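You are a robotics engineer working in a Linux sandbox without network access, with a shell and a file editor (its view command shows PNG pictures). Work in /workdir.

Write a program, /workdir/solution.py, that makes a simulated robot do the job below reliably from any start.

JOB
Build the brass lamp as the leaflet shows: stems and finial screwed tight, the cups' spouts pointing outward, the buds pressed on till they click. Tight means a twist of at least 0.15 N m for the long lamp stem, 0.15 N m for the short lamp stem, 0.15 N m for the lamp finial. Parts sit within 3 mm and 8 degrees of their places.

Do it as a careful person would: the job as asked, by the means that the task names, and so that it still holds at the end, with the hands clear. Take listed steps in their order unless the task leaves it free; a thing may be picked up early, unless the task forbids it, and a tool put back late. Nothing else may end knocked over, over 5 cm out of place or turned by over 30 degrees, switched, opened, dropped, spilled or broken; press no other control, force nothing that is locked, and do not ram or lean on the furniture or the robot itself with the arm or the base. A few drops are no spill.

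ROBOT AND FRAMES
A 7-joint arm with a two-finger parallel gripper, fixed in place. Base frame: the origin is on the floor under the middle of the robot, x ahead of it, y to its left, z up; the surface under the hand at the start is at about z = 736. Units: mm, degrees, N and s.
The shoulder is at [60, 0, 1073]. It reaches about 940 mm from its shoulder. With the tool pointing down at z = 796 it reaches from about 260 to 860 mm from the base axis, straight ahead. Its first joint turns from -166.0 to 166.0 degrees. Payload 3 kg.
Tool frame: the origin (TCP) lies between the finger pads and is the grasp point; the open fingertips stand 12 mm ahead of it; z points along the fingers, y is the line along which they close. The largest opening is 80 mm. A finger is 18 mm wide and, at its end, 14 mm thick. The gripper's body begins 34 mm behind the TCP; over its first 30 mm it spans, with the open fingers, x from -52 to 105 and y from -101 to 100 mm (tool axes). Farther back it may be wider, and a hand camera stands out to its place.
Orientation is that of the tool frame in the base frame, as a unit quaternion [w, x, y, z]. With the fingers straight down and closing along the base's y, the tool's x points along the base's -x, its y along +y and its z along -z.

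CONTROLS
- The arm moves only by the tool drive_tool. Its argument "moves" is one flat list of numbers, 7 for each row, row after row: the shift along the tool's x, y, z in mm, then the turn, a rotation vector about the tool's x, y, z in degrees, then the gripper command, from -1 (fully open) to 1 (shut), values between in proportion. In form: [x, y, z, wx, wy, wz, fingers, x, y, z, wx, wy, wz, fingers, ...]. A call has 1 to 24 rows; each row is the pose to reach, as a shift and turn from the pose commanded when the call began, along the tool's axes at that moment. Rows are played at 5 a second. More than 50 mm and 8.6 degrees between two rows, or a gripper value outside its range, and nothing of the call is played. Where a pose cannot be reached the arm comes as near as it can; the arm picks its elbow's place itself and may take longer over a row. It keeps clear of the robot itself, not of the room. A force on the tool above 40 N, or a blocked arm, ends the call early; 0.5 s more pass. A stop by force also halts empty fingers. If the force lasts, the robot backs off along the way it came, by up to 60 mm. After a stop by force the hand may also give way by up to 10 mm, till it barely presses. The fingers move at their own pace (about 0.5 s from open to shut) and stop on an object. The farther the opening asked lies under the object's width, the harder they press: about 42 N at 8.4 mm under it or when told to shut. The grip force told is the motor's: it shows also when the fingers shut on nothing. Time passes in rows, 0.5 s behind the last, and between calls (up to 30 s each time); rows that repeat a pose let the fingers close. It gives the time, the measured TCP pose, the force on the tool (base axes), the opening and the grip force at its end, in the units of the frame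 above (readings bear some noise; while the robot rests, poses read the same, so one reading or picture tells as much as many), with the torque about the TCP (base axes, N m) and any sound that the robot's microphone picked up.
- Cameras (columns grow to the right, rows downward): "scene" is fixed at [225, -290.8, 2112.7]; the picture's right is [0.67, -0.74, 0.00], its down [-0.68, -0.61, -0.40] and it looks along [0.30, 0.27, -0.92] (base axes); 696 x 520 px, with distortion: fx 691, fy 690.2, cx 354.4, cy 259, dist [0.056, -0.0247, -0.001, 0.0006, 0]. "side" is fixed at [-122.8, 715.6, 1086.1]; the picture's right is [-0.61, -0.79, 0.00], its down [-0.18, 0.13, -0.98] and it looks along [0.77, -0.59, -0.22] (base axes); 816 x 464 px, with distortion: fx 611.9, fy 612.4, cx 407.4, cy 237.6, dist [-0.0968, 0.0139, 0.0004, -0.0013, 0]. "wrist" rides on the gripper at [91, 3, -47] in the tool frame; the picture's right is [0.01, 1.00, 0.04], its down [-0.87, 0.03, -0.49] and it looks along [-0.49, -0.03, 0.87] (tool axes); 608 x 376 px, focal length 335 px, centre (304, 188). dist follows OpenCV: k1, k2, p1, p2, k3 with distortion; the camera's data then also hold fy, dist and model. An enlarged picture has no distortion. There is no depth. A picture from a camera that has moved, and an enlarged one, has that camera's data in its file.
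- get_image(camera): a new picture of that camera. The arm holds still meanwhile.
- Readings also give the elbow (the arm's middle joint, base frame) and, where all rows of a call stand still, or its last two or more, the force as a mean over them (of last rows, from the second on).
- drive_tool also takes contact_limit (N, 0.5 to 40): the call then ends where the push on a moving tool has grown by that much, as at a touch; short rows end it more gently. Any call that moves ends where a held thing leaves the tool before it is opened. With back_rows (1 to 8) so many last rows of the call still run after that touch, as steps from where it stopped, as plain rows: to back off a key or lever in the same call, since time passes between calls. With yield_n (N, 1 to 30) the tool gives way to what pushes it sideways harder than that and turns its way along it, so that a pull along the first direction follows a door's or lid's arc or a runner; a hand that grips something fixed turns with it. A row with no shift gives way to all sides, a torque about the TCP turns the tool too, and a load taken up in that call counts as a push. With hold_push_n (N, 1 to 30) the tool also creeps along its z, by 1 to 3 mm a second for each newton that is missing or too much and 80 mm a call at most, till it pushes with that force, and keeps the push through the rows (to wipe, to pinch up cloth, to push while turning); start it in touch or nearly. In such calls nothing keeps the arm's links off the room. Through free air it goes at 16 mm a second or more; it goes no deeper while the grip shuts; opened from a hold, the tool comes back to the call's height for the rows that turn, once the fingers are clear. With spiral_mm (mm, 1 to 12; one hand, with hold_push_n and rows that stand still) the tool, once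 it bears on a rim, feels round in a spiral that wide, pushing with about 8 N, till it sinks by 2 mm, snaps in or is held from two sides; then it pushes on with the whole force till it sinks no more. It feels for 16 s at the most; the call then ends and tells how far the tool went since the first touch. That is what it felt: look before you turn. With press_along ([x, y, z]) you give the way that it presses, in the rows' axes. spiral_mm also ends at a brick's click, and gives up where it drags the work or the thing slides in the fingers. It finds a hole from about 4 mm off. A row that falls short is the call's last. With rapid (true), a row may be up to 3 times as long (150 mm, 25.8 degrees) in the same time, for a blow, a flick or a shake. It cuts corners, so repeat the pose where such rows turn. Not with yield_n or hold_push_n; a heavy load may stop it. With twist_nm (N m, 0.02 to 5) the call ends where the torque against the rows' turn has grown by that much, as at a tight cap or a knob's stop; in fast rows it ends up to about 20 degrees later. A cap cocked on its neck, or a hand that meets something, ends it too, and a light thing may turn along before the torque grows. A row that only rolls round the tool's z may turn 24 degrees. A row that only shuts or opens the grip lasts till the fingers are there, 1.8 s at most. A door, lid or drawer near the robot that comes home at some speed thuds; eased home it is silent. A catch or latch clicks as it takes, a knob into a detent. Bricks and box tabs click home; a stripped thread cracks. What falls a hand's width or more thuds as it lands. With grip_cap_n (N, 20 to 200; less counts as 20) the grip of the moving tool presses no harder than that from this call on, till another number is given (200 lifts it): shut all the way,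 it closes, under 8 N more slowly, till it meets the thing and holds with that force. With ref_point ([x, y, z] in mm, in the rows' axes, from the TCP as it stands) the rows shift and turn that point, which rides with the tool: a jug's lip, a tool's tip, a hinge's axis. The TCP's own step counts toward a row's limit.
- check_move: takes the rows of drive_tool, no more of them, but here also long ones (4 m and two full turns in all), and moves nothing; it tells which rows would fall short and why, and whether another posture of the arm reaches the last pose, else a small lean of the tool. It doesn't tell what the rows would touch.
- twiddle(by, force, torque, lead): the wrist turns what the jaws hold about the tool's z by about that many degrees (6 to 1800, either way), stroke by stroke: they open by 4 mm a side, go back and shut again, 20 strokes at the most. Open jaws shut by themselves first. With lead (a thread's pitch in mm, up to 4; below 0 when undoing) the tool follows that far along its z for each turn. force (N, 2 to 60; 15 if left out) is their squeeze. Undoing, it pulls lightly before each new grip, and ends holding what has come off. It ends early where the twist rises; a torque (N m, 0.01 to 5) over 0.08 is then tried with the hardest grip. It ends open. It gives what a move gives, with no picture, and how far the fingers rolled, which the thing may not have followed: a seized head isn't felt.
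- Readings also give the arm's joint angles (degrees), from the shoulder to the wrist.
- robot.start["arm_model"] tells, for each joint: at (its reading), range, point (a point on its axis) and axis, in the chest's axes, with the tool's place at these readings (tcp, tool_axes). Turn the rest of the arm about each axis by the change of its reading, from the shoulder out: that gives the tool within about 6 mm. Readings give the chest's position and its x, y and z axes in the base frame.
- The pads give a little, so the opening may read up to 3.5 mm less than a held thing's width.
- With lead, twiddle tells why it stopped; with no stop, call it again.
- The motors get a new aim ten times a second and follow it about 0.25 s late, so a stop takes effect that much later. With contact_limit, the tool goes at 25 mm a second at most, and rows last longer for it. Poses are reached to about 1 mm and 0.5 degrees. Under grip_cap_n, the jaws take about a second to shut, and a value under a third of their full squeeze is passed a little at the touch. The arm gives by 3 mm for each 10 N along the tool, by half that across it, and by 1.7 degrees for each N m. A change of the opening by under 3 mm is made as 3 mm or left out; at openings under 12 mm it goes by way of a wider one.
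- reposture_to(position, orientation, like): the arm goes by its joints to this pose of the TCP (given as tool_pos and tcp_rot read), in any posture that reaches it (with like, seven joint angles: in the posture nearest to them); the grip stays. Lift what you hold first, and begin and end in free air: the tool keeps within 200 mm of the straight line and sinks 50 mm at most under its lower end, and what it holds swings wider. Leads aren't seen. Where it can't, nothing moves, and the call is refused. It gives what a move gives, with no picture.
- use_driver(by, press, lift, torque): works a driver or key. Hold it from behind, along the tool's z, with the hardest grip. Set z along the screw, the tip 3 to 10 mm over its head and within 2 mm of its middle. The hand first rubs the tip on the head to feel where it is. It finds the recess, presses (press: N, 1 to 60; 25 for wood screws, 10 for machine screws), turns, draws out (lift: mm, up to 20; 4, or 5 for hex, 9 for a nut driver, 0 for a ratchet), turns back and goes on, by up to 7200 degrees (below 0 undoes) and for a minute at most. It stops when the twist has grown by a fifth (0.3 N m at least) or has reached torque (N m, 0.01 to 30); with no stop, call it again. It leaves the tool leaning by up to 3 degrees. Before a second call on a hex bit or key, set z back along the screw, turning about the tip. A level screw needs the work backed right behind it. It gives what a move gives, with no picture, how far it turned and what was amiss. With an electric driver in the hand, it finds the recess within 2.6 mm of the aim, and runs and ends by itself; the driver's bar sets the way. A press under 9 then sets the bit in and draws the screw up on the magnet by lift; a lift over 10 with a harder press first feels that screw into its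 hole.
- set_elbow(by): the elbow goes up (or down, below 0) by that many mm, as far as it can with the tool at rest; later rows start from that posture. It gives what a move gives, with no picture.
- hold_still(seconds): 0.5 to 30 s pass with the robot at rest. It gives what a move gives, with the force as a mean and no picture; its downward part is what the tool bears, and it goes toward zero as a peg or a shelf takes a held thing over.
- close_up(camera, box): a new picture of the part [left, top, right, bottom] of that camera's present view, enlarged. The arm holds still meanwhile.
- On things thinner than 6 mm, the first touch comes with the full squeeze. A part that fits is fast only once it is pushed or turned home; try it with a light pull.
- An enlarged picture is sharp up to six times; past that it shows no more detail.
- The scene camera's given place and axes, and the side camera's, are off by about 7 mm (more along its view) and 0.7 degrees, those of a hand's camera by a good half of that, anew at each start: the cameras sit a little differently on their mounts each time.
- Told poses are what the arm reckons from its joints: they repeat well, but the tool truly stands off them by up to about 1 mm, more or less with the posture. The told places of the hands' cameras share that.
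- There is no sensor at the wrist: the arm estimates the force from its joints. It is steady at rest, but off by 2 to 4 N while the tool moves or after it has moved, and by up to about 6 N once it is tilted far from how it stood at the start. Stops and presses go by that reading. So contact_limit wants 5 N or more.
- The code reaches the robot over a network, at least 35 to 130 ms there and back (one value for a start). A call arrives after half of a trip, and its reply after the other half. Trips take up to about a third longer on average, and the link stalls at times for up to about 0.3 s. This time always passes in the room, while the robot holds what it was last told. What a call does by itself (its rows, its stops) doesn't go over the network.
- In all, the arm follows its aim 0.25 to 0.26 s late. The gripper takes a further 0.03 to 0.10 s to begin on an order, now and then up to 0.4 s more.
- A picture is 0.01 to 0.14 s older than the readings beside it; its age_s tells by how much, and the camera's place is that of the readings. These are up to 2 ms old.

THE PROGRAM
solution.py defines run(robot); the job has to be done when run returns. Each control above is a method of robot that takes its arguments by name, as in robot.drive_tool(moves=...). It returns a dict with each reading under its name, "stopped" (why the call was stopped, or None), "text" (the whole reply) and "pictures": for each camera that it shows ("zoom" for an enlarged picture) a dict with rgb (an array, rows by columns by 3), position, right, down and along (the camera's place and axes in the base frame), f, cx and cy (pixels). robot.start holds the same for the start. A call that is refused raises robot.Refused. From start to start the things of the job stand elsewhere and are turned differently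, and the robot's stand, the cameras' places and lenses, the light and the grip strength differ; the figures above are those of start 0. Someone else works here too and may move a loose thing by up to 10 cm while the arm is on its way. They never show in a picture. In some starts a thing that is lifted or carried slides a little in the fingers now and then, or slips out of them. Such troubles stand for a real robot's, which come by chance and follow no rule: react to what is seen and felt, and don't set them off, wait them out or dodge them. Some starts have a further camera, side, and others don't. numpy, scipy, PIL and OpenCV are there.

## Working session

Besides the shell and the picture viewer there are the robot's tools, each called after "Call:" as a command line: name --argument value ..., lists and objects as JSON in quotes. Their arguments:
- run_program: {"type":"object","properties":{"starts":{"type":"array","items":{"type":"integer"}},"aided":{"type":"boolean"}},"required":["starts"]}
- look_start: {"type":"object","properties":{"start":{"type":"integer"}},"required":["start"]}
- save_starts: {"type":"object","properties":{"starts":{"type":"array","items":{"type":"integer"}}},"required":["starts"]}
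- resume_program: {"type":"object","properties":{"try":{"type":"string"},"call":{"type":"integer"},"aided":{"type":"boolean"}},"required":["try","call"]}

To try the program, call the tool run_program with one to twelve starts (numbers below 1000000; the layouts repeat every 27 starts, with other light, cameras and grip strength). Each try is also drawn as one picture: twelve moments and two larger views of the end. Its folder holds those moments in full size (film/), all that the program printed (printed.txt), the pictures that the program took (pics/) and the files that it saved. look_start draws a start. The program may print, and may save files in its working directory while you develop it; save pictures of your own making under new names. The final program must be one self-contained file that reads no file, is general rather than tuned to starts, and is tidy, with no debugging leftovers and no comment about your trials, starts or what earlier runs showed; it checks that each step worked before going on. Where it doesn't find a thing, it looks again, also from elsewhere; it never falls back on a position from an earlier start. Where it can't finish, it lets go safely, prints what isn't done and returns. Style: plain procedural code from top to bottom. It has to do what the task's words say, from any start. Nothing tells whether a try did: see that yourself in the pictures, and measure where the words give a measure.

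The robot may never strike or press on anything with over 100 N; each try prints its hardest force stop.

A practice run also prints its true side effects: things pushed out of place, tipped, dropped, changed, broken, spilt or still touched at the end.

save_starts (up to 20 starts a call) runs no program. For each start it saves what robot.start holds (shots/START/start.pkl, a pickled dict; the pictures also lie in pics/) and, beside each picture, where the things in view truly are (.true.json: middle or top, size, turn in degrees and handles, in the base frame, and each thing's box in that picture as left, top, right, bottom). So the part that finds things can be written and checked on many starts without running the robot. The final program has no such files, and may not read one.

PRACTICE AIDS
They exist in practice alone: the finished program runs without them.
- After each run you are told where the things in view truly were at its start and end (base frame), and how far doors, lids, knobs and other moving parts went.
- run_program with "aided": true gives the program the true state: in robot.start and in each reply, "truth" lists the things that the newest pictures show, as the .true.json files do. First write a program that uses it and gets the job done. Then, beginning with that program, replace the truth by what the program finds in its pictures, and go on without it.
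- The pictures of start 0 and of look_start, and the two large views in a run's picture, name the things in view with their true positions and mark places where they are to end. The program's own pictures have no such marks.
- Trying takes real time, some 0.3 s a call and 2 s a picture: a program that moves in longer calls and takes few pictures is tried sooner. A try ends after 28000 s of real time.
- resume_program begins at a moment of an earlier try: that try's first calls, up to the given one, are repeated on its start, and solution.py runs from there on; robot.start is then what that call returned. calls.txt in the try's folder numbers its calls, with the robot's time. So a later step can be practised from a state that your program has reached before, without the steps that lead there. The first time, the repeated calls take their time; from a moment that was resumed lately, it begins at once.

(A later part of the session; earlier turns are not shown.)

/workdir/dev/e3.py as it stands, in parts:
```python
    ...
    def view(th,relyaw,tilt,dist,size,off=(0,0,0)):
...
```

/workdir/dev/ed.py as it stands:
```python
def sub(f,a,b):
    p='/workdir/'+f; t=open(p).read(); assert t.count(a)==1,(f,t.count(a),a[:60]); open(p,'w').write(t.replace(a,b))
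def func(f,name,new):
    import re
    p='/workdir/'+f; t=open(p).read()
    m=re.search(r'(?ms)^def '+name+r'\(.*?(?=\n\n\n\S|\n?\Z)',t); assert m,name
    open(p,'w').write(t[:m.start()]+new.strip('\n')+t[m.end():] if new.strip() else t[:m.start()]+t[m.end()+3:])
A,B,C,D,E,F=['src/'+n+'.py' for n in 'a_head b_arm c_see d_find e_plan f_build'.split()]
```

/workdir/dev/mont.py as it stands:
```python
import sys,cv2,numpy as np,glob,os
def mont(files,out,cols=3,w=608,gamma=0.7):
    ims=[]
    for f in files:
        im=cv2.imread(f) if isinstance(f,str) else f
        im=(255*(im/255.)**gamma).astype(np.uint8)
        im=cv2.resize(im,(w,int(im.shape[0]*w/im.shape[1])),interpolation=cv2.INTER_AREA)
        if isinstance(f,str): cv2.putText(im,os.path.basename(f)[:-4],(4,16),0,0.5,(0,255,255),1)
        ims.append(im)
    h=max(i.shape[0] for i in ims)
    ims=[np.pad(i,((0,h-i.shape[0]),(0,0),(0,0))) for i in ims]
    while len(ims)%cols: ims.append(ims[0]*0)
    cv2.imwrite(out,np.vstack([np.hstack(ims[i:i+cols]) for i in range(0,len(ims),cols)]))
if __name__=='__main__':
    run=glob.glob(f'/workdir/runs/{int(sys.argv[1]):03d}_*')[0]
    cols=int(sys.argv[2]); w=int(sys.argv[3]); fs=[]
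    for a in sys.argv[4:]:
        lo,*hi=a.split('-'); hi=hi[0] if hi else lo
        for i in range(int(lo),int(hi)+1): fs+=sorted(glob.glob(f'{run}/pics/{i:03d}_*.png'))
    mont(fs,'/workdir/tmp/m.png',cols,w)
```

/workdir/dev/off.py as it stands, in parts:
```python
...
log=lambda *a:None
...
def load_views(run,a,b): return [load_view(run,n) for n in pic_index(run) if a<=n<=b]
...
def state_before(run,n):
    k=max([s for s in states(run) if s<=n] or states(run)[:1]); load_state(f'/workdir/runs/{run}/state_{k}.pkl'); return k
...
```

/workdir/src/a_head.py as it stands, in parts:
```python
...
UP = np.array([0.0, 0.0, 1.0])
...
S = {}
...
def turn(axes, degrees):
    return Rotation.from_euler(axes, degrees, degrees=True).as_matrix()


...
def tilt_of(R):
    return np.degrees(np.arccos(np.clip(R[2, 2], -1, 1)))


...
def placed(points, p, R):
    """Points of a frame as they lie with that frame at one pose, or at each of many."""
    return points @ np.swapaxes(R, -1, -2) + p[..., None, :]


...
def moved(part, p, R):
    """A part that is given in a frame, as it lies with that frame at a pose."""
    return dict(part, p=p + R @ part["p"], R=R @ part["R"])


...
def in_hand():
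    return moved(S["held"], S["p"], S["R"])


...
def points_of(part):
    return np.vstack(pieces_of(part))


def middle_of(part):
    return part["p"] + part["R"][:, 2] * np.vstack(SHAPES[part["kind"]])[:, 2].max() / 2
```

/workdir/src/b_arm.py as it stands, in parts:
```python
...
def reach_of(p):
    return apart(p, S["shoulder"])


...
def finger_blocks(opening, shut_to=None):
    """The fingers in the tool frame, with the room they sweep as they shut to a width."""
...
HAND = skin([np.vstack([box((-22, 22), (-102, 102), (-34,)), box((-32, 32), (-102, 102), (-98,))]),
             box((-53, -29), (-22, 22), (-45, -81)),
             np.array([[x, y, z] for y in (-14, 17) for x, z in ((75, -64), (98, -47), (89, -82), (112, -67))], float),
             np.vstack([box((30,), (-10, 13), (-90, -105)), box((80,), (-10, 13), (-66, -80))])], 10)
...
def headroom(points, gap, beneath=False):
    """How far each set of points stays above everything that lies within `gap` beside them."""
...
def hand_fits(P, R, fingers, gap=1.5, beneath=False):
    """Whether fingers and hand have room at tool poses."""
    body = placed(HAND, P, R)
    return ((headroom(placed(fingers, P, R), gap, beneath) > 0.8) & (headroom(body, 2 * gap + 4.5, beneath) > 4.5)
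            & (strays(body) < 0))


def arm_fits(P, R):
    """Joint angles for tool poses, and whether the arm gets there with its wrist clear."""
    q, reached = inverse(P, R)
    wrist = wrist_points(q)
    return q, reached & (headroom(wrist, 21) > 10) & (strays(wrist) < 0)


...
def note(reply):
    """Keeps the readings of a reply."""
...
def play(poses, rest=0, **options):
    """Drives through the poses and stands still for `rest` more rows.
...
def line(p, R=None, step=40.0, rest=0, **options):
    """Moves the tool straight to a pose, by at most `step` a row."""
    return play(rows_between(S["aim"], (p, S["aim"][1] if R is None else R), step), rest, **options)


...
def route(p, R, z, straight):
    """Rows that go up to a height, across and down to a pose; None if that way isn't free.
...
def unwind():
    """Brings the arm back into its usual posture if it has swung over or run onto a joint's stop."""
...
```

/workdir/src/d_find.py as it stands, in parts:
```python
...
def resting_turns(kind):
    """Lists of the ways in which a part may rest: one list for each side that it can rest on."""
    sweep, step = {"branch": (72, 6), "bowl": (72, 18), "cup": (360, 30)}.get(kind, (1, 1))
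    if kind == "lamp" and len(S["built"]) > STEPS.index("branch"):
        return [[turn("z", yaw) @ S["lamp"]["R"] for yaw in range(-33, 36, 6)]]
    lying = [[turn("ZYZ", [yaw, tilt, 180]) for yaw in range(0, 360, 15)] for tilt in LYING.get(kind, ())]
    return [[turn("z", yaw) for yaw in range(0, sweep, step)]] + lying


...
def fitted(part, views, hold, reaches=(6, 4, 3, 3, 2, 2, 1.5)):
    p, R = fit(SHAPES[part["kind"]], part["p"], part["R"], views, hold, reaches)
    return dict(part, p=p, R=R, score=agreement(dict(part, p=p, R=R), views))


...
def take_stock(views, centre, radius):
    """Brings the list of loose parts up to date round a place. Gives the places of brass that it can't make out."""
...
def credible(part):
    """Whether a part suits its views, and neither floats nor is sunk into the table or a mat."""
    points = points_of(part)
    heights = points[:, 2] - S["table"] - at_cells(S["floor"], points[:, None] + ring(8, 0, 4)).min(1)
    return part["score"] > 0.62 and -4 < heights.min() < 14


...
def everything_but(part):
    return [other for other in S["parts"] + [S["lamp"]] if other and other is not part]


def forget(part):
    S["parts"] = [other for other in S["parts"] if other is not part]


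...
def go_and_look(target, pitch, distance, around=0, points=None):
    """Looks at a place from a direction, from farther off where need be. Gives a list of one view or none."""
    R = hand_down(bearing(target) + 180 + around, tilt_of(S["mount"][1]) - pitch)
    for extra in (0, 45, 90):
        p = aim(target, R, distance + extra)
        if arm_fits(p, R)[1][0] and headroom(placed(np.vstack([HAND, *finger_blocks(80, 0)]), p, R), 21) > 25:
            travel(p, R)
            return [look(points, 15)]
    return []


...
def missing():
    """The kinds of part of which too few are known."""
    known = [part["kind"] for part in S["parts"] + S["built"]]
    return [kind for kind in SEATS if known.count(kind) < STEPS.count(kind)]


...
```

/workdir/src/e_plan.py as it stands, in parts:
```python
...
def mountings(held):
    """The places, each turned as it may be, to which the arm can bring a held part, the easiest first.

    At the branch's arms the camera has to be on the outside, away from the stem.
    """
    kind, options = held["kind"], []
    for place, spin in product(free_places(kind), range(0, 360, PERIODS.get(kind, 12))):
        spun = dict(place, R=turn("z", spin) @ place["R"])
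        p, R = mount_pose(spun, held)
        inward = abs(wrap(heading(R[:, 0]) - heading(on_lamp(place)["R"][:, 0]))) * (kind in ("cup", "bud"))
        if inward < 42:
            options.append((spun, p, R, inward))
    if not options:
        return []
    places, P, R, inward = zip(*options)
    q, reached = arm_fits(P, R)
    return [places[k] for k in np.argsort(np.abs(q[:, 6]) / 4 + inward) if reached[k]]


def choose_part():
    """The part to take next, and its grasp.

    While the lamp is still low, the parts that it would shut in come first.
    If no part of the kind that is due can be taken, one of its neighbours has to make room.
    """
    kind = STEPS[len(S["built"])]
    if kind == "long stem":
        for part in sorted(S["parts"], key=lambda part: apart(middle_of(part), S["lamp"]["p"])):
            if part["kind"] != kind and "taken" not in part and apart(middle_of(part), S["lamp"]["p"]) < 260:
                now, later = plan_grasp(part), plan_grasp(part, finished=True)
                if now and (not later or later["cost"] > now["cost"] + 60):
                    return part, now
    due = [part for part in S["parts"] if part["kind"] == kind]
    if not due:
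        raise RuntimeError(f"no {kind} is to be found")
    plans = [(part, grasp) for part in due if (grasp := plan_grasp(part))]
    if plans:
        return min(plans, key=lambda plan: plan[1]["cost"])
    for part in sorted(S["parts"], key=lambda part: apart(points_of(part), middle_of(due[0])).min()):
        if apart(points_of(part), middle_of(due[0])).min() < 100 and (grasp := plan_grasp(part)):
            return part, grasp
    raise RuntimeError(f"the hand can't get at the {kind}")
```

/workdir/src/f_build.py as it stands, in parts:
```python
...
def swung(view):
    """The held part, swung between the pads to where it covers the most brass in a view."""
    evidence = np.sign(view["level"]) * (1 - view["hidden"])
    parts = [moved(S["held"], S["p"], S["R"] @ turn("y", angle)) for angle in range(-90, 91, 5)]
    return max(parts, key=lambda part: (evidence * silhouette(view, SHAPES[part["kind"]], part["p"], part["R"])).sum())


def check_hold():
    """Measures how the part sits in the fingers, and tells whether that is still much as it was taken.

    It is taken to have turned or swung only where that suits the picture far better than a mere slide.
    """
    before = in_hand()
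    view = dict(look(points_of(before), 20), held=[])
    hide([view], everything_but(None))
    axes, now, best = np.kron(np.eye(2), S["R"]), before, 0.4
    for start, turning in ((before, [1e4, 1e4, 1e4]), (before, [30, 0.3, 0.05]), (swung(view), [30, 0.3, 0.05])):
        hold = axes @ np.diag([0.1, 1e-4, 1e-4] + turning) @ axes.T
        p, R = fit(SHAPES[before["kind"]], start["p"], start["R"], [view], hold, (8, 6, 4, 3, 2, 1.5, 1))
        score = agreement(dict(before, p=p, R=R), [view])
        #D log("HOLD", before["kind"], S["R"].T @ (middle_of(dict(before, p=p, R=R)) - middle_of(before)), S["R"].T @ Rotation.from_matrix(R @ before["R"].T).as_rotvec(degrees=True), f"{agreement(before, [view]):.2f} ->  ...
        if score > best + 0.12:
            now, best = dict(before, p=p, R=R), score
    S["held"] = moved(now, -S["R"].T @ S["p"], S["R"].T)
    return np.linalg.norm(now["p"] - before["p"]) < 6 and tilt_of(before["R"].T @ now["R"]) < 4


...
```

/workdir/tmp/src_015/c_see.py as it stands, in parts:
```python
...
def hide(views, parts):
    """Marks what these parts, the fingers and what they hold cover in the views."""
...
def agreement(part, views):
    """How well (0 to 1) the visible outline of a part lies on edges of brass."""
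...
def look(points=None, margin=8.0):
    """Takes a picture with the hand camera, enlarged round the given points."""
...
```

```bash
cd /workdir/dev && cat > e8.py <<'E'
from ed import *
func(F,"check_hold",'''
def view_of_held(sides):
    """An enlarged view of the held part. Further pictures from beside the hand's place blot out brass behind it."""
    p, R = S["aim"]
    places = [p + 25 * UP + side * R[:, 1] for side in sides]
    views = []
    for place in [q for q in places if arm_fits(q, R)[1][0] and hand_fits(q, R, points_of(S["held"]), 6)] + [p]:
        if sides:
            line(place, R, step=25)
        views.append(dict(look(points_of(in_hand()), 20), held=[]))
    hide(views, everything_but(None))
    return dict(views[-1], **{key: np.minimum.reduce([view[key] for view in views]) for key in ("level", "hidden")})


def fit_held(view):
    """The held part as a view shows it. It is taken to have turned or swung only where a mere slide suits far worse."""
    before, axes = in_hand(), np.kron(np.eye(2), S["R"])
    best = dict(before, score=0.4)
    for start, turning, margin in ((before, [1e4, 1e4, 1e4], 0.12), (before, [30, 0.3, 0.05], 0.12),
                                   (swung(view), [30, 0.3, 0.05], 0.2 if best["score"] > 0.6 else 0.12)):
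        hold = axes @ np.diag([0.1, 1e-4, 1e-4] + turning) @ axes.T
        part = fitted(start, [view], hold, (8, 6, 4, 3, 2, 1.5, 1))
        #D log("HOLD", before["kind"], S["R"].T @ (middle_of(part) - middle_of(before)), S["R"].T @ Rotation.from_matrix(part["R"] @ before["R"].T).as_rotvec(degrees=True), f"{agreement(before, [view]):.2f} -> {part['score']:.2f}", "taken" * int(part["score"] > best["score"] * gain))
        if part["score"] > best["score"] * gain:
            best = part
    return best


def check_hold():
    """Measures how the part sits in the fingers, and tells whether that is still much as it was taken."""
    for sides in ((), (45, -45)):
        now = fit_held(view_of_held(sides))
        steady = np.linalg.norm(now["p"] - in_hand()["p"]) < 6 and tilt_of(in_hand()["R"].T @ now["R"]) < 4
        if steady and now["score"] > 0.7:
            break
    S["held"] = moved(now, -S["R"].T @ S["p"], S["R"].T)
    return steady
'''.replace('''    for start, turning, margin in ((before, [1e4, 1e4, 1e4], 0.12), (before, [30, 0.3, 0.05], 0.12),
                                   (swung(view), [30, 0.3, 0.05], 0.2 if best["score"] > 0.6 else 0.12)):
''','''    for start, turning, gain in ((before, [1e4, 1e4, 1e4], 1.3), (before, [30, 0.3, 0.05], 1.18),
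                                 (swung(view), [30, 0.3, 0.05], 1.33)):
'''))
sub(D,'''    return [[turn("z", yaw) for yaw in range(0, sweep, step)]] + lying''','''    upright = [turn("z", yaw) for yaw in range(0, sweep, step)]
    leaning = [turn("ZYZ", [side, 18, -side]) @ R for side in range(0, 360, 60) for R in upright]
    return [upright] + lying + [leaning] * (kind in ("dish", "bowl", "cup"))''')
sub(D,'''    """Whether a part suits its views, and neither floats nor is sunk into the table or a mat."""''','''    """Whether a part suits its views and lies on the table or a mat, neither floating nor sunk in."""''')
sub(D,'''and -4 < heights.min() < 14''','''and -4 < heights.min() < 14 and reach_of(part["p"]) < 1000''')
func(B,"travel",'''
def way_to(p, R):
    """The rows of the lowest free way to a pose, or None."""
    unwind()
    ways = (route(p, R, S["table"] + height, straight)
            for straight, height in product((False, True), (0, 80, 130, 190, 250, 300, 340)))
    return next(filter(None, ways), None)


def travel(p, R):
    """Goes to a pose, and keeps the elbow up."""
    poses = way_to(p, R)
    if not poses:
        raise RuntimeError("the hand finds no free way")
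    play(poses)
    if abs(np.prod(np.sin(np.radians(S["q"][1:3])))) > 0.14:
        note(S["robot"].set_elbow(by=300))
        line(p, R)
''')
sub(D,'''        if arm_fits(p, R)[1][0] and headroom(placed(np.vstack([HAND, *finger_blocks(80, 0)]), p, R), 21) > 25:''',
'''        hand = placed(np.vstack([HAND, *finger_blocks(80, 0)]), p, R)
        if arm_fits(p, R)[1][0] and headroom(hand, 21) > 25 and way_to(p, R):''')
sub(E,'''np.argsort(np.abs(q[:, 6]) / 4 + inward)''','''np.argsort(np.abs(q[:, 6]) / 4 + np.maximum(80 - q[:, 3], 0) + inward)''')
sub(E,'''    raise RuntimeError(f"the hand can't get at the {kind}")''','''    for part in due:
        forget(part)
    raise RuntimeError(f"the hand can't get at the {kind}")''')
E
python3 e8.py; cat > t18.py <<'E'
from off import *
state_before('020_start128',320); S['parts']=[]; S['held']=None; S['search']=170
V=[v for v in load_views('020_start128',1,64) if v['f']<400]
t=time.time(); print(take_stock(V,S['shoulder'],np.inf), time.time()-t, missing())
for p in S['parts']: print(p['kind'],p['p'],round(tilt_of(p['R'])),round(p['score'],2))
E
python3 t18.py
```

```text
[array([ 94.74, 823.91, 746.27]), array([240.83, 951.12, 746.27]), array([125.69, 865.76, 746.27])] 10.86126184463501 []
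branch [343.82 763.45 741.39] 0 0.88
long stem [357.03 520.1  756.55] 89 0.9
short stem [381.7  557.85 741.43] 0 0.88
dish [730.27 353.82 740.78] 0 0.96
bowl [872.11 261.66 741.29] 18 0.83
cup [703.24 188.56 741.21] 0 0.93
cup [619.45 242.79 741.42] 0 0.92
cup [710.57  13.21 732.73] 0 0.91
cup [543.09 225.87 741.25] 0 0.93
cup [603.83   5.99 732.8 ] 0 0.94
finial [684.39 544.58 745.92] 89 0.88
bud [593.17 350.73 748.36] 90 0.92
bud [651.48 334.42 741.05] 0 0.89
bud [510.95 329.18 740.51] 90 0.96
bud [783.03 155.22 748.77] 90 0.95
bud [815.62 160.73 748.32] 90 0.84
```

```bash
cd /workdir && python3 dev/build.py none.py && wc -l solution.py src/*.py && cat dev/devlib.py && cat dev/build.py
```

```text
  1923 solution.py
   181 src/a_head.py
   315 src/b_arm.py
   208 src/c_see.py
   417 src/d_find.py
   299 src/e_plan.py
   449 src/f_build.py
  3792 total


# ======== development only
import pickle, time, traceback
_LOG = open("log.txt", "w", buffering=1)
np.set_printoptions(precision=2, suppress=True, linewidth=200, legacy="1.25")
CAP = 2400
def log(*a):
    print(*a, file=_LOG)
class _Spy:
    def __init__(s, robot): s._r = robot; s.start = robot.start; s.Refused = robot.Refused; s.n = globals().get("CALL0", 0); s.truth = robot.start.get("truth"); s.t = 0
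    def __getattr__(s, name):
        def call(**kw):
            a = {k: v for k, v in kw.items() if k != "moves"}
            if "moves" in kw: a["n"] = len(kw["moves"]) // 7; a["to"] = [round(v, 1) for v in kw["moves"][-7:]]
            try: r = getattr(s._r, name)(**kw)
            except s._r.Refused as e:
                log("   REFUSED", name, a, e); raise
            s.n += 1; s.t = r.get("clock", s.t)
            if r.get("stopped"): r = dict(r, stopped=r["stopped"].replace("the force on the tool changed by as much as was asked; the commanded pose now lies on the row's line, as far along as","TOUCH"))
            if "box" in a: a["box"] = [int(v) for v in a["box"]]
            if "truth" in r: s.truth = r["truth"]
            skip = ("text", "pictures", "chest position", "chest axes", "elbow", "truth", "tcp_rot", "joints allow a turn about the tool's z of", "taken")
            short = {"tool_pos": "p", "ft_force": "F", "mean force": "mF", "wrist_torque": "T", "opening": "op", "grasp_force": "gf", "joint angles": "q", "clock": "t"}
            log(f"  #{s.n} {name}", " ".join(f"{k}={v}" for k, v in a.items()).replace(", ", ","), "->", " ".join(f"{short.get(k, k)}={[int(x) for x in v] if k == 'joint angles' else v}" for k, v in r.items() if k not in skip and v is not None and "of its own" not in k and not k.startswith("stopped in")).replace(", ", ","))
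            return r
        return call
NAMES = {"lamp foot": "foot", "round drip dish": "dish", "five-armed lamp branch": "branch", "five-lipped oil bowl": "bowl", "spouted oil cup": "cup", "long lamp stem": "long stem", "short lamp stem": "short stem", "lamp finial": "finial", "lamp bud": "bud"}
def truth(kind, cam=None):
    if cam: S["robot"].get_image(camera=cam)
    t = S["robot"].truth
    t = t["things"] if isinstance(t, dict) else t
    return [(x["centre"], x["yaw"], x["tilt"], x["foot_top_z"], {k: v for k, v in x.items() if k not in ("name", "centre", "size", "yaw", "tilt", "foot_top_z", "box")}) for x in t if NAMES.get(x["name"]) == kind]
def yaws():
    return [(truth(k) or [[0, None]])[0][1] for k in ("foot", "dish", "long stem", "branch", "short stem", "bowl", "finial")] if S["robot"].truth else ""
def side(P, size=120):
    c = S["sidecam"]; d = np.asarray(P, float) - c["position"]; z = d @ c["along"]
    u = np.array([d @ c["right"], d @ c["down"]]) / z * c["f"] + [c["cx"], c["cy"]]; h = size / 2 / z * c["f"]
    S["robot"].close_up(camera="side", box=np.clip([u[0] - h, u[1] - h, u[0] + h, u[1] + h], 0, [816, 464, 816, 464]).tolist())
import zlib
def dev_begin(robot):
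    S["robot"] = _Spy(robot)
    if "STATE" in globals():
        S.update(pickle.loads(zlib.decompress(STATE))); S["failed"] = [x for x in S["failed"] if isinstance(x, dict)]; note(robot.start)
        SHAPES["lamp"] = SHAPES["foot"] + [x for p in S["built"] for x in pieces_of(p)]
        S["off mats"] = distance_to(stamped([np.vstack([cell_places(S["floor"]), points_of(S["lamp"])])])); set_bounds(cell_places(S["off mats"] == 0))
        return True
    S["sidecam"] = {k: v for k, v in robot.start["pictures"].get("side", {}).items() if k != "rgb"}
def checkpoint():
    n = S["robot"].n
    open(f"state_{n}.pkl", "wb").write(zlib.compress(pickle.dumps({k: v for k, v in S.items() if k not in ("robot", "map", "off mats", "beyond")}))); log("CHECKPOINT", n, "built", len(S["built"]), f"cpu {time.process_time():.0f}")
def dev_end():
    if S["sidecam"] and S["lamp"]: side(S["lamp"]["p"] + 130 * UP, 300)
"""build.py [extra.py ...] [--state runs/X/state_N.pkl]"""
import sys,glob,re
a=sys.argv[1:]; state=None
if '--state' in a: i=a.index('--state'); state=a[i+1]; a=a[:i]+a[i+2:]
t=''.join(open(f).read() for f in sorted(glob.glob('/workdir/src/*.py')))
if a:
    if state: t+=f"\nSTATE={open(state,'rb').read()!r}\nCALL0={re.findall(r'state_(\d+)',state)[0]}\n"
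    t+=open('/workdir/dev/devlib.py').read()+''.join(open('/workdir/dev/'+f).read() for f in a)
    t=re.sub(r'^(\s*)#D ',r'\1',t,flags=re.M)
else:
    t=re.sub(r'^\s*#D .*\n','',t,flags=re.M)
compile(t,'solution.py','exec'); open('/workdir/solution.py','w').write(t)
```

```bash
cd /workdir && cat src/a_head.py src/b_arm.py
```

```text
"""Builds the brass lamp of the leaflet with one arm and its hand camera.

Lengths are in mm. A pose is a position and a rotation matrix in the base frame.
A part's own frame has its origin in the middle of its underside and z along its axis.
"""
from contextlib import suppress
from functools import cache
from itertools import compress, product

import cv2
import numpy as np
from scipy.ndimage import distance_transform_edt
from scipy.sparse.csgraph import connected_components
from scipy.spatial.transform import Rotation

UP = np.array([0.0, 0.0, 1.0])
MAT_HEIGHT = 8
PIN_CIRCLE = 72.0

STEPS = ["dish", "long stem", "branch", "short stem"] + 5 * ["cup"] + 5 * ["bud"] + ["bowl", "finial"]
# How many turns each thread takes, and how far a turn draws a part down.
THREADS = {"long stem": 4, "short stem": 4, "finial": 6}
LEAD = 1.25
# By how many degrees the finial drags the bowl along as it comes tight.
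BOWL_DRAG = 5
FLAT = ("dish", "branch", "bowl")
# Heights over the table: of each part's seat, and of the tip of the stud or pin that it goes on.
SEATS = {"dish": (40, 66), "long stem": (55, 66), "branch": (115, 146), "short stem": (135, 146),
         "cup": (125.8, 145.3), "bud": (136.8, 145.3), "bowl": (180, 207), "finial": (196, 207)}
# The turn after which a part looks the same again; the others are round.
PERIODS = {"branch": 72, "bowl": 72, "cup": 360}
# The tilts at which a part may rest, beside standing upright.
LYING = {"long stem": (90,), "short stem": (90,), "finial": (90,), "bud": (90, 122), "cup": (90, 180)}
# How many attempts may pass without a part being mounted; a mishap counts as three.
PATIENCE = 36

# What is known of the robot and the table at present.
S = {}


# ---------------------------------------------------------------- geometry

def unit(v):
    return v / np.linalg.norm(v, axis=-1, keepdims=True)


def turn(axes, degrees):
    return Rotation.from_euler(axes, degrees, degrees=True).as_matrix()


def heading(v):
    return np.degrees(np.arctan2(v[..., 1], v[..., 0]))


def toward(degrees):
    return turn("z", degrees)[:, 0]


def wrap(degrees, period=360.0):
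    return (degrees + period / 2) % period - period / 2


def apart(a, b):
    """The distance between points, as seen from above."""
    return np.linalg.norm((a - b)[..., :2], axis=-1)


def thinned(points, spacing):
    """Those of the points that keep a distance from all that were kept before them."""
    kept = []
    for point in points:
        if not kept or apart(np.array(kept), point).min() > spacing:
            kept.append(point)
    return kept


def angle_between(A, B):
    return np.degrees(Rotation.from_matrix(np.swapaxes(A, -1, -2) @ B).magnitude())


def tilt_of(R):
    return np.degrees(np.arccos(np.clip(R[2, 2], -1, 1)))


def tipping(R, tilt):
    """The least turn that brings a frame's z to a tilt."""
    return Rotation.from_rotvec((tilt - tilt_of(R)) * toward(heading(R[:, 2]) + 90), degrees=True).as_matrix()


def hand_down(yaw, lean=0.0):
    """Fingers down and the camera side toward yaw; a positive lean raises the camera side."""
    return turn("ZXY", [yaw, 180, lean])


def between(start, end, share):
    spin = Rotation.from_matrix(start[1].T @ end[1]).as_rotvec()
    return start[0] + share * (end[0] - start[0]), start[1] @ Rotation.from_rotvec(share * spin).as_matrix()


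def placed(points, p, R):
    """Points of a frame as they lie with that frame at one pose, or at each of many."""
    return points @ np.swapaxes(R, -1, -2) + p[..., None, :]


def box(xs, ys, zs):
    return np.array([[x, y, z] for z in zs for y in ys for x in xs], float)


def disc(radius):
    return cv2.getStructuringElement(cv2.MORPH_ELLIPSE, (2 * radius + 1, 2 * radius + 1))


def ring(radius, z, count=40, x=0.0):
    a = np.arange(count) * 2 * np.pi / count
    return np.column_stack([x + radius * np.cos(a), radius * np.sin(a), np.full(count, float(z))])


def lathe(*runs, count=40, x=0.0):
    """Convex pieces of a turned shape, each from a run of (radius, height) pairs."""
    return [np.vstack([ring(r, z, count, x) for r, z in run]) for run in runs]


def five_fold(pieces):
    return [piece @ turn("z", 72 * k).T for k in range(5) for piece in pieces]


def make_shapes():
    """The outer shape of each kind of part, as convex pieces."""
    socket = lathe([(13.9, 0), (13.9, 2.8), (10.9, 6)], [(10.9, 6), (10.9, 14.2), (8, 16.7)])
    a = np.radians(np.arange(-36, 37, 4))
    r = 37.8 + 2.9 * np.cos(5 * a) + 0.9 * np.cos(10 * a) - 0.2 * np.cos(15 * a)
    lip = np.vstack([np.column_stack([r * np.cos(a), r * np.sin(a), np.full(len(a), 8.7)]), ring(11, 0, 10)])
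    spout = np.array([[x, side * y, z] for x, y in ((17, 8.1), (30.8, 1.1)) for side in (1, -1) for z in (11.2, 14)])
    arm = lathe([(6.6, 0), (6.6, 9.4)], [(11.4, 9.4), (11.4, 10.8)], [(2.9, 10.8), (2.9, 28.8), (1.6, 30.3)],
                count=24, x=PIN_CIRCLE)
    bends = [ring(2.9, x, 8)[:, ::-1] + z * UP for x, z in ((11, 3.6), (28.7, 3.6), (41.2, 9.8), (53, 3.6), (66, 3.6))]
    arm += [np.vstack(pair) for pair in zip(bends, bends[1:])]
    return {
        "foot": lathe([(66.8, 2.5), (67.4, 5.7), (61, 7)], [(61, 7), (59, 13.5), (48, 18.5), (23, 26)],
                      [(23, 26), (16, 33)], [(16, 33.5), (18.5, 36.5), (8, 40)], [(3.7, 40), (3.7, 65), (2.7, 66)],
                      count=72),
        "dish": lathe([(11, 0), (44.45, 6)], [(11, 0), (11, 15)], count=64),
        "long stem": socket + lathe([(8.5, 17), (14.8, 22.3), (14.8, 35.8), (8, 47)], [(8, 47), (8, 51)],
                                    [(8, 51), (12.85, 55), (12.85, 60.2)], [(3.75, 60), (3.75, 90.1), (2.75, 91.1)]),
        "branch": lathe([(12.1, 0.3), (12.1, 20)]) + five_fold(arm),
        "short stem": socket + lathe([(7.8, 16.8), (11.8, 22.3), (11.8, 32.2), (7.8, 36.8)],
                                     [(7.8, 36.8), (11.95, 41.7), (11.95, 45.2)], [(3.8, 45), (3.8, 71), (2.8, 72)]),
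        "cup": lathe([(12, 0), (19.93, 6.8), (19.93, 14.4)]) + [spout],
        "bud": lathe([(6.75, 0), (7.4, 12.8), (2, 21.1)]),
        "bowl": five_fold([lip]) + lathe([(11, 0), (11, 16)]),
        "finial": socket + lathe([(7.9, 16.1), (13.3, 22.1), (13.3, 30.7), (5, 39.2)],
                                 [(5, 39.2), (6.9, 43.1), (0.8, 55.4)]),
    }


SHAPES = make_shapes()


def moved(part, p, R):
    """A part that is given in a frame, as it lies with that frame at a pose."""
    return dict(part, p=p + R @ part["p"], R=R @ part["R"])


def on_lamp(place):
    return moved(place, S["lamp"]["p"], S["lamp"]["R"])


def in_hand():
    return moved(S["held"], S["p"], S["R"])


def pieces_of(part):
    return [placed(piece, part["p"], part["R"]) for piece in SHAPES[part["kind"]]]


def points_of(part):
    return np.vstack(pieces_of(part))


def middle_of(part):
    return part["p"] + part["R"][:, 2] * np.vstack(SHAPES[part["kind"]])[:, 2].max() / 2


# ---------------------------------------------------------------- the arm's model

def learn_arm(start):
    model = start["arm_model"]
    arm = {key: np.array(model[key], float) for key in ("at", "range", "point", "axis", "tcp")}
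    arm["axis"] = unit(arm["axis"])
    arm["tool"] = Rotation.from_matrix(np.array(model["tool_axes"]).T).as_matrix()
    arm["chest"] = np.array(start["chest position"], float)
    S["arm"] = arm
    S["shoulder"] = arm["chest"] + arm["point"][0]


def bearing(p):
    return heading(p[..., :2] - S["shoulder"][:2])


def reach_of(p):
    return apart(p, S["shoulder"])


def table_point(azimuth, reach):
    return np.append(S["shoulder"][:2], S["table"]) + reach * toward(azimuth)


def forward(q):
    """Tool poses, joint places and joint axes for rows of joint angles."""
    arm = S["arm"]
    R = np.tile(np.eye(3), (len(q), 1, 1))
    t = np.tile(arm["chest"], (len(q), 1))
    places, axes = [], []
    for j in range(7):
        places.append(R @ arm["point"][j] + t)
        axes.append(R @ arm["axis"][j])
        R = R @ Rotation.from_rotvec(np.outer(q[:, j] - arm["at"][j], arm["axis"][j]), degrees=True).as_matrix()
        t = places[-1] - R @ arm["point"][j]
    return R @ arm["tcp"] + t, R @ arm["tool"], np.stack(places, 1), np.stack(axes, 1)


def inverse(P, R, near=None):
    """Elbow-up joint angles for tool poses, and whether each is reached with the joints off their stops."""
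    P, R = np.reshape(P, (-1, 3)), np.reshape(R, (-1, 3, 3))
    low = np.maximum(S["arm"]["range"][:, 0] + [8, 8, 8, 27, 8, 8, 16], [-360, -360, -25, -360, -100, -360, -360])
    high = np.minimum(S["arm"]["range"][:, 1] - [8, 8, 8, 10, 8, 8, 16], [360, 360, 25, 360, 100, 360, 360])
    q = np.tile([0.0, 30, 0, 100, 0, 45, 0], (len(P), 1))
    q[:, 0] = heading(P - 207 * R[:, :, 2] - S["shoulder"])
    yaw = np.degrees(np.arctan2(R[:, 1, 0] + R[:, 0, 1], R[:, 0, 0] - R[:, 1, 1]))
    middle = (low[6] + high[6]) / 2
    q[:, 6] = middle + wrap(q[:, 0] - yaw + 180 - middle)
    if near is not None:
        q[:] = near
    for _ in range(40):
        q = np.clip(q, low, high)
        p, r, places, axes = forward(q)
        error = np.hstack([(P - p) / 300, Rotation.from_matrix(R @ r.transpose(0, 2, 1)).as_rotvec()])
        if np.abs(error).max() < 2e-4:
            break
        Jt = np.concatenate([np.cross(axes, p[:, None] - places) / 300, axes], 2)
        step = (Jt @ np.linalg.solve(Jt.transpose(0, 2, 1) @ Jt + 2e-3 * np.eye(6), error[..., None]))[..., 0]
        q = q + np.degrees(step) / np.maximum(1, np.abs(step).max(1, keepdims=True) / 0.3)
    return np.clip(q, low, high), np.linalg.norm(error, axis=1) < 2e-3


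def finger_blocks(opening, shut_to=None):
    """The fingers in the tool frame, with the room they sweep as they shut to a width."""
    h = opening / 2
    inner = h if shut_to is None else shut_to / 2
    one = [box((-9, 9), (inner, h + 14), (12, -7)),
           np.vstack([box((-9, 9), (inner + 7, h + 14), (-5,)), box((-11, 11), (inner + 12, h + 26), (-20,))]),
           box((-11, 11), (inner + 12, h + 26), (-20, -34))]
    return one + [block * [1, -1, 1] for block in one]


def skin(blocks, spacing):
    """Points all over the faces of some eight-cornered blocks."""
    points = []
    for block in blocks:
        corners = block.reshape(2, 2, 2, 3)
        shares = [np.linspace(0, 1, int(np.linalg.norm(np.diff(corners, axis=k), axis=-1).max() / spacing) + 2)
                  for k in range(3)]
        grid = np.einsum("ai,bj,ck,abcd->ijkd", *[np.array([1 - s, s]) for s in shares], corners)
        outside = np.ones(grid.shape[:3], bool)
        outside[1:-1, 1:-1, 1:-1] = False
        points.append(grid[outside])
    return np.vstack(points)


# The gripper's body, its plug, the camera and the camera's bracket, in the tool frame.
HAND = skin([np.vstack([box((-22, 22), (-102, 102), (-34,)), box((-32, 32), (-102, 102), (-98,))]),
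             box((-53, -29), (-22, 22), (-45, -81)),
             np.array([[x, y, z] for y in (-14, 17) for x, z in ((75, -64), (98, -47), (89, -82), (112, -67))], float),
             np.vstack([box((30,), (-10, 13), (-90, -105)), box((80,), (-10, 13), (-66, -80))])], 10)


def wrist_points(q):
    """Points on the underside of the wrist and the forearm, for rows of joint angles."""
    p, R, places, axes = forward(q)
    centres = [p - back * R[:, :, 2] for back in (145, 200, 245)]
    centres += [places[:, 5] - back * axes[:, 4] + aside * axes[:, 5]
                for back, aside in ((0, 0), (0, 80), (90, 20), (90, 70), (180, 0), (180, 45), (270, 0))]
    ball = np.vstack([ring(52, 0, 12), ring(44, -30, 12), ring(24, -52, 7), [[0, 0, -57]]])
    return (np.stack(centres, 1)[:, :, None] + ball).reshape(len(q), -1, 3)


# ---------------------------------------------------------------- the map of heights over the table

CELL = 1.5
GRID = 1400
WALL = 255
CROWN = 112
PEG_TOP = 19


def cells(points):
    return (points[..., :2] - S["shoulder"][:2]) / CELL + GRID / 2


def at_cells(grid, points):
    index = np.clip(cells(points) + 0.5, 0, GRID - 1).astype(np.int32)
    return grid[index[..., 1], index[..., 0]]


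def cell_places(mask):
    flat = (np.argwhere(mask)[:, ::-1] - GRID / 2) * CELL + S["shoulder"][:2]
    return np.column_stack([flat, np.full(len(flat), S["table"])])


def blank():
    return np.zeros((GRID, GRID), np.uint8)


def distance_to(mask):
    return CELL * cv2.distanceTransform((mask == 0).astype(np.uint8), cv2.DIST_L2, 5)


def stamped(pieces):
    """A map that holds, under each convex piece, the height of its top."""
    heights = blank()
    for piece in sorted(pieces, key=lambda piece: piece[:, 2].max()):
        top = int(np.clip(np.ceil(piece[:, 2].max() - S["table"]), 1, WALL))
        cv2.fillConvexPoly(heights, cv2.convexHull(np.round(cells(piece)).astype(np.int32)), top)
    return heights


def draw_map(without=None, finished=False):
    """Maps what the hand has to keep off. The lamp's crown has a layer of its own, as there is room beneath it."""
    pieces = [piece for part in S["parts"] if part is not without for piece in pieces_of(part)]
    crown = []
    if S["lamp"]:
        lamp = pieces_of(S["lamp"])
        if finished:
            lamp += [S["lamp"]["p"] + piece for piece in lathe([(45, 55)], [(15, 0), (15, 207)], [(104, 158)])]
        for piece in lamp:
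            (crown if piece[:, 2].min() > S["table"] + CROWN else pieces).append(piece)
    pegs = np.minimum(cv2.dilate(S["pegs"], disc(1)), S["floor"]) * PEG_TOP
    S["map"] = {0: (np.maximum.reduce([S["floor"], pegs, S["leaflets"], stamped(pieces)]), stamped(crown))}


def headroom(points, gap, beneath=False):
    """How far each set of points stays above everything that lies within `gap` beside them."""
    if gap not in S["map"]:
        S["map"][gap] = [cv2.dilate(layer, disc(round(gap / CELL))) for layer in S["map"][0]]
    low, crown = S["map"][gap]
    z = points[..., 2] - S["table"]
    top = np.maximum(at_cells(low, points), at_cells(crown, points) * ((z > CROWN - gap) | (not beneath)))
    return np.where(top == WALL, -1, z - top).min(-1)


def set_bounds(mats):
    """Maps how far each place lies beyond where hand and wrist may go. Walls may stand just past the mats and parts."""
    table = np.vstack([mats, S["shoulder"] + ring(150, 0)])
    things = np.vstack([table] + [part["p"] for part in S["parts"]])
    S["beyond"] = np.maximum(distance_to(stamped([things])) - 130, distance_to(stamped([table])) - 175)


def strays(points):
    return at_cells(S["beyond"], points).max(-1)


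def hand_fits(P, R, fingers, gap=1.5, beneath=False):
    """Whether fingers and hand have room at tool poses."""
    body = placed(HAND, P, R)
    return ((headroom(placed(fingers, P, R), gap, beneath) > 0.8) & (headroom(body, 2 * gap + 4.5, beneath) > 4.5)
            & (strays(body) < 0))


def arm_fits(P, R):
    """Joint angles for tool poses, and whether the arm gets there with its wrist clear."""
    q, reached = inverse(P, R)
    wrist = wrist_points(q)
    return q, reached & (headroom(wrist, 21) > 10) & (strays(wrist) < 0)


# ---------------------------------------------------------------- moving

def note(reply):
    """Keeps the readings of a reply."""
    w, x, y, z = reply["tcp_rot"]
    S["p"] = np.array(reply["tool_pos"], float)
    S["R"] = Rotation.from_quat([x, y, z, w]).as_matrix()
    S["aim"] = (S["p"], S["R"])
    S["q"] = np.array(reply["joint angles"], float)
    S["opening"] = reply["opening"]
    S["heard"] += str(reply.get("heard") or "")
    return reply


def play(poses, rest=0, **options):
    """Drives through the poses and stands still for `rest` more rows.

    Rows count from the commanded pose, which isn't told: S["aim"] follows it, corrected by the readings.
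    """
    poses = list(poses) + [poses[-1]] * rest
    fingers = np.clip(1 - S["jaws"] / 40, -1, 1)
    for first in range(0, len(poses), 24):
        p0, R0 = S["aim"]
        rows = []
        for p, R in poses[first:first + 24]:
            rows += [*(R0.T @ (p - p0)), *Rotation.from_matrix(R0.T @ R).as_rotvec(degrees=True), fingers]
        reply = note(S["robot"].drive_tool(moves=[float(v) for v in rows], **options))
        if S["held"] and S["opening"] < 8:
            raise RuntimeError(f"the {S['held']['kind']} left the fingers")
        if reply["stopped"] and not options:
            raise RuntimeError(f"a move was cut short: {reply['stopped']}")
        if reply["stopped"] or "hold_push_n" in options:
            break
        miss = max(np.linalg.norm(S["p"] - p), 2 * angle_between(S["R"], R))
        if miss > 10:
            raise RuntimeError("the arm fell short of a pose")
        if miss < 4:
            S["aim"] = between((p, R), (S["p"], S["R"]), 0.35 if np.linalg.norm(p - p0) > 2 else 0)
    return reply


def rows_between(start, end, step=40.0):
    count = int(max(np.linalg.norm(end[0] - start[0]) / step, angle_between(start[1], end[1]) / 7.5)) + 1
    return [between(start, end, (k + 1) / count) for k in range(count)]


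def line(p, R=None, step=40.0, rest=0, **options):
    """Moves the tool straight to a pose, by at most `step` a row."""
    return play(rows_between(S["aim"], (p, S["aim"][1] if R is None else R), step), rest, **options)


def feel_to(p, R=None, step=5.0):
    """Moves straight and slowly, and tells whether a touch ended the move."""
    return bool(line(p, R, step, contact_limit=7)["stopped"])


def set_jaws(opening):
    S["jaws"] = opening
    play([S["aim"]], rest=1)


def route(p, R, z, straight):
    """Rows that go up to a height, across and down to a pose; None if that way isn't free.

    The hand turns as the joints would turn it, and goes across on their arc or else straight.
    """
    p0, R0 = S["aim"]
    first = inverse(np.append(p0[:2], max(p0[2], z)), R0, S["q"])[0]
    last = inverse(np.append(p[:2], max(p[2], z)), R)[0]
    q = np.linspace(first[0], last[0], 800)
    P, Q, places = forward(q)[:3]
    shortcut = straight * (np.linspace(places[0, 5], places[-1, 5], len(q)) - places[:, 5])
    P += shortcut
    steps = np.maximum(np.linalg.norm(np.diff(P, axis=0), axis=1) / 45, angle_between(Q[:-1], Q[1:]) / 7.5)
    rows = np.append(0, np.cumsum(steps))
    stops = np.searchsorted(rows, np.linspace(0, rows[-1], 2 * int(rows[-1]) + 3))
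    body = [HAND, skin(finger_blocks(max(S["jaws"], S["opening"])), 10)]
    if S["held"]:
        body.append(points_of(S["held"])[::3])
    body, wrist = placed(np.vstack(body), P[stops], Q[stops]), wrist_points(q[stops]) + shortcut[stops, None]
    astray = np.maximum(strays(body), strays(wrist))
    if headroom(body, 21).min() < 18 or headroom(wrist, 21).min() < 20 or astray.max() > max(astray[0], 0) + 12:
        return None
    across = [(P[i], Q[i]) for i in stops[::2]]
    return rows_between((p0, R0), across[0]) + across + across[-1:] + rows_between(across[-1], (p, R))


def rest_pose():
    """A pose high over the table's front, clear of everything."""
    middle = S["bearings"].mean()
    return table_point(middle, 350) + 340 * UP, hand_down(middle + 180)


def unwind():
    """Brings the arm back into its usual posture if it has swung over or run onto a joint's stop."""
    if abs(S["q"][2]) > 70 or abs(S["q"][4]) > 140 or np.abs(S["arm"]["range"].T - S["q"]).min() < 1.5:
        #D log("NOTE unwind", S["q"].round())
        with suppress(RuntimeError):
            line(np.append(S["p"][:2], S["table"] + 340))
        p, R = rest_pose()
        note(S["robot"].reposture_to(position=p.tolist(), orientation=np.roll(Rotation.from_matrix(R).as_quat(), 1).tolist(),
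                                     like=inverse(p, R)[0][0].tolist()))


def way_to(p, R):
    """The rows of the lowest free way to a pose, or None."""
    unwind()
    ways = (route(p, R, S["table"] + height, straight)
            for straight, height in product((False, True), (0, 80, 130, 190, 250, 300, 340)))
    return next(filter(None, ways), None)


def travel(p, R):
    """Goes to a pose, and keeps the elbow up."""
    poses = way_to(p, R)
    if not poses:
        raise RuntimeError("the hand finds no free way")
    play(poses)
    if abs(np.prod(np.sin(np.radians(S["q"][1:3])))) > 0.14:
        note(S["robot"].set_elbow(by=300))
        line(p, R)
```

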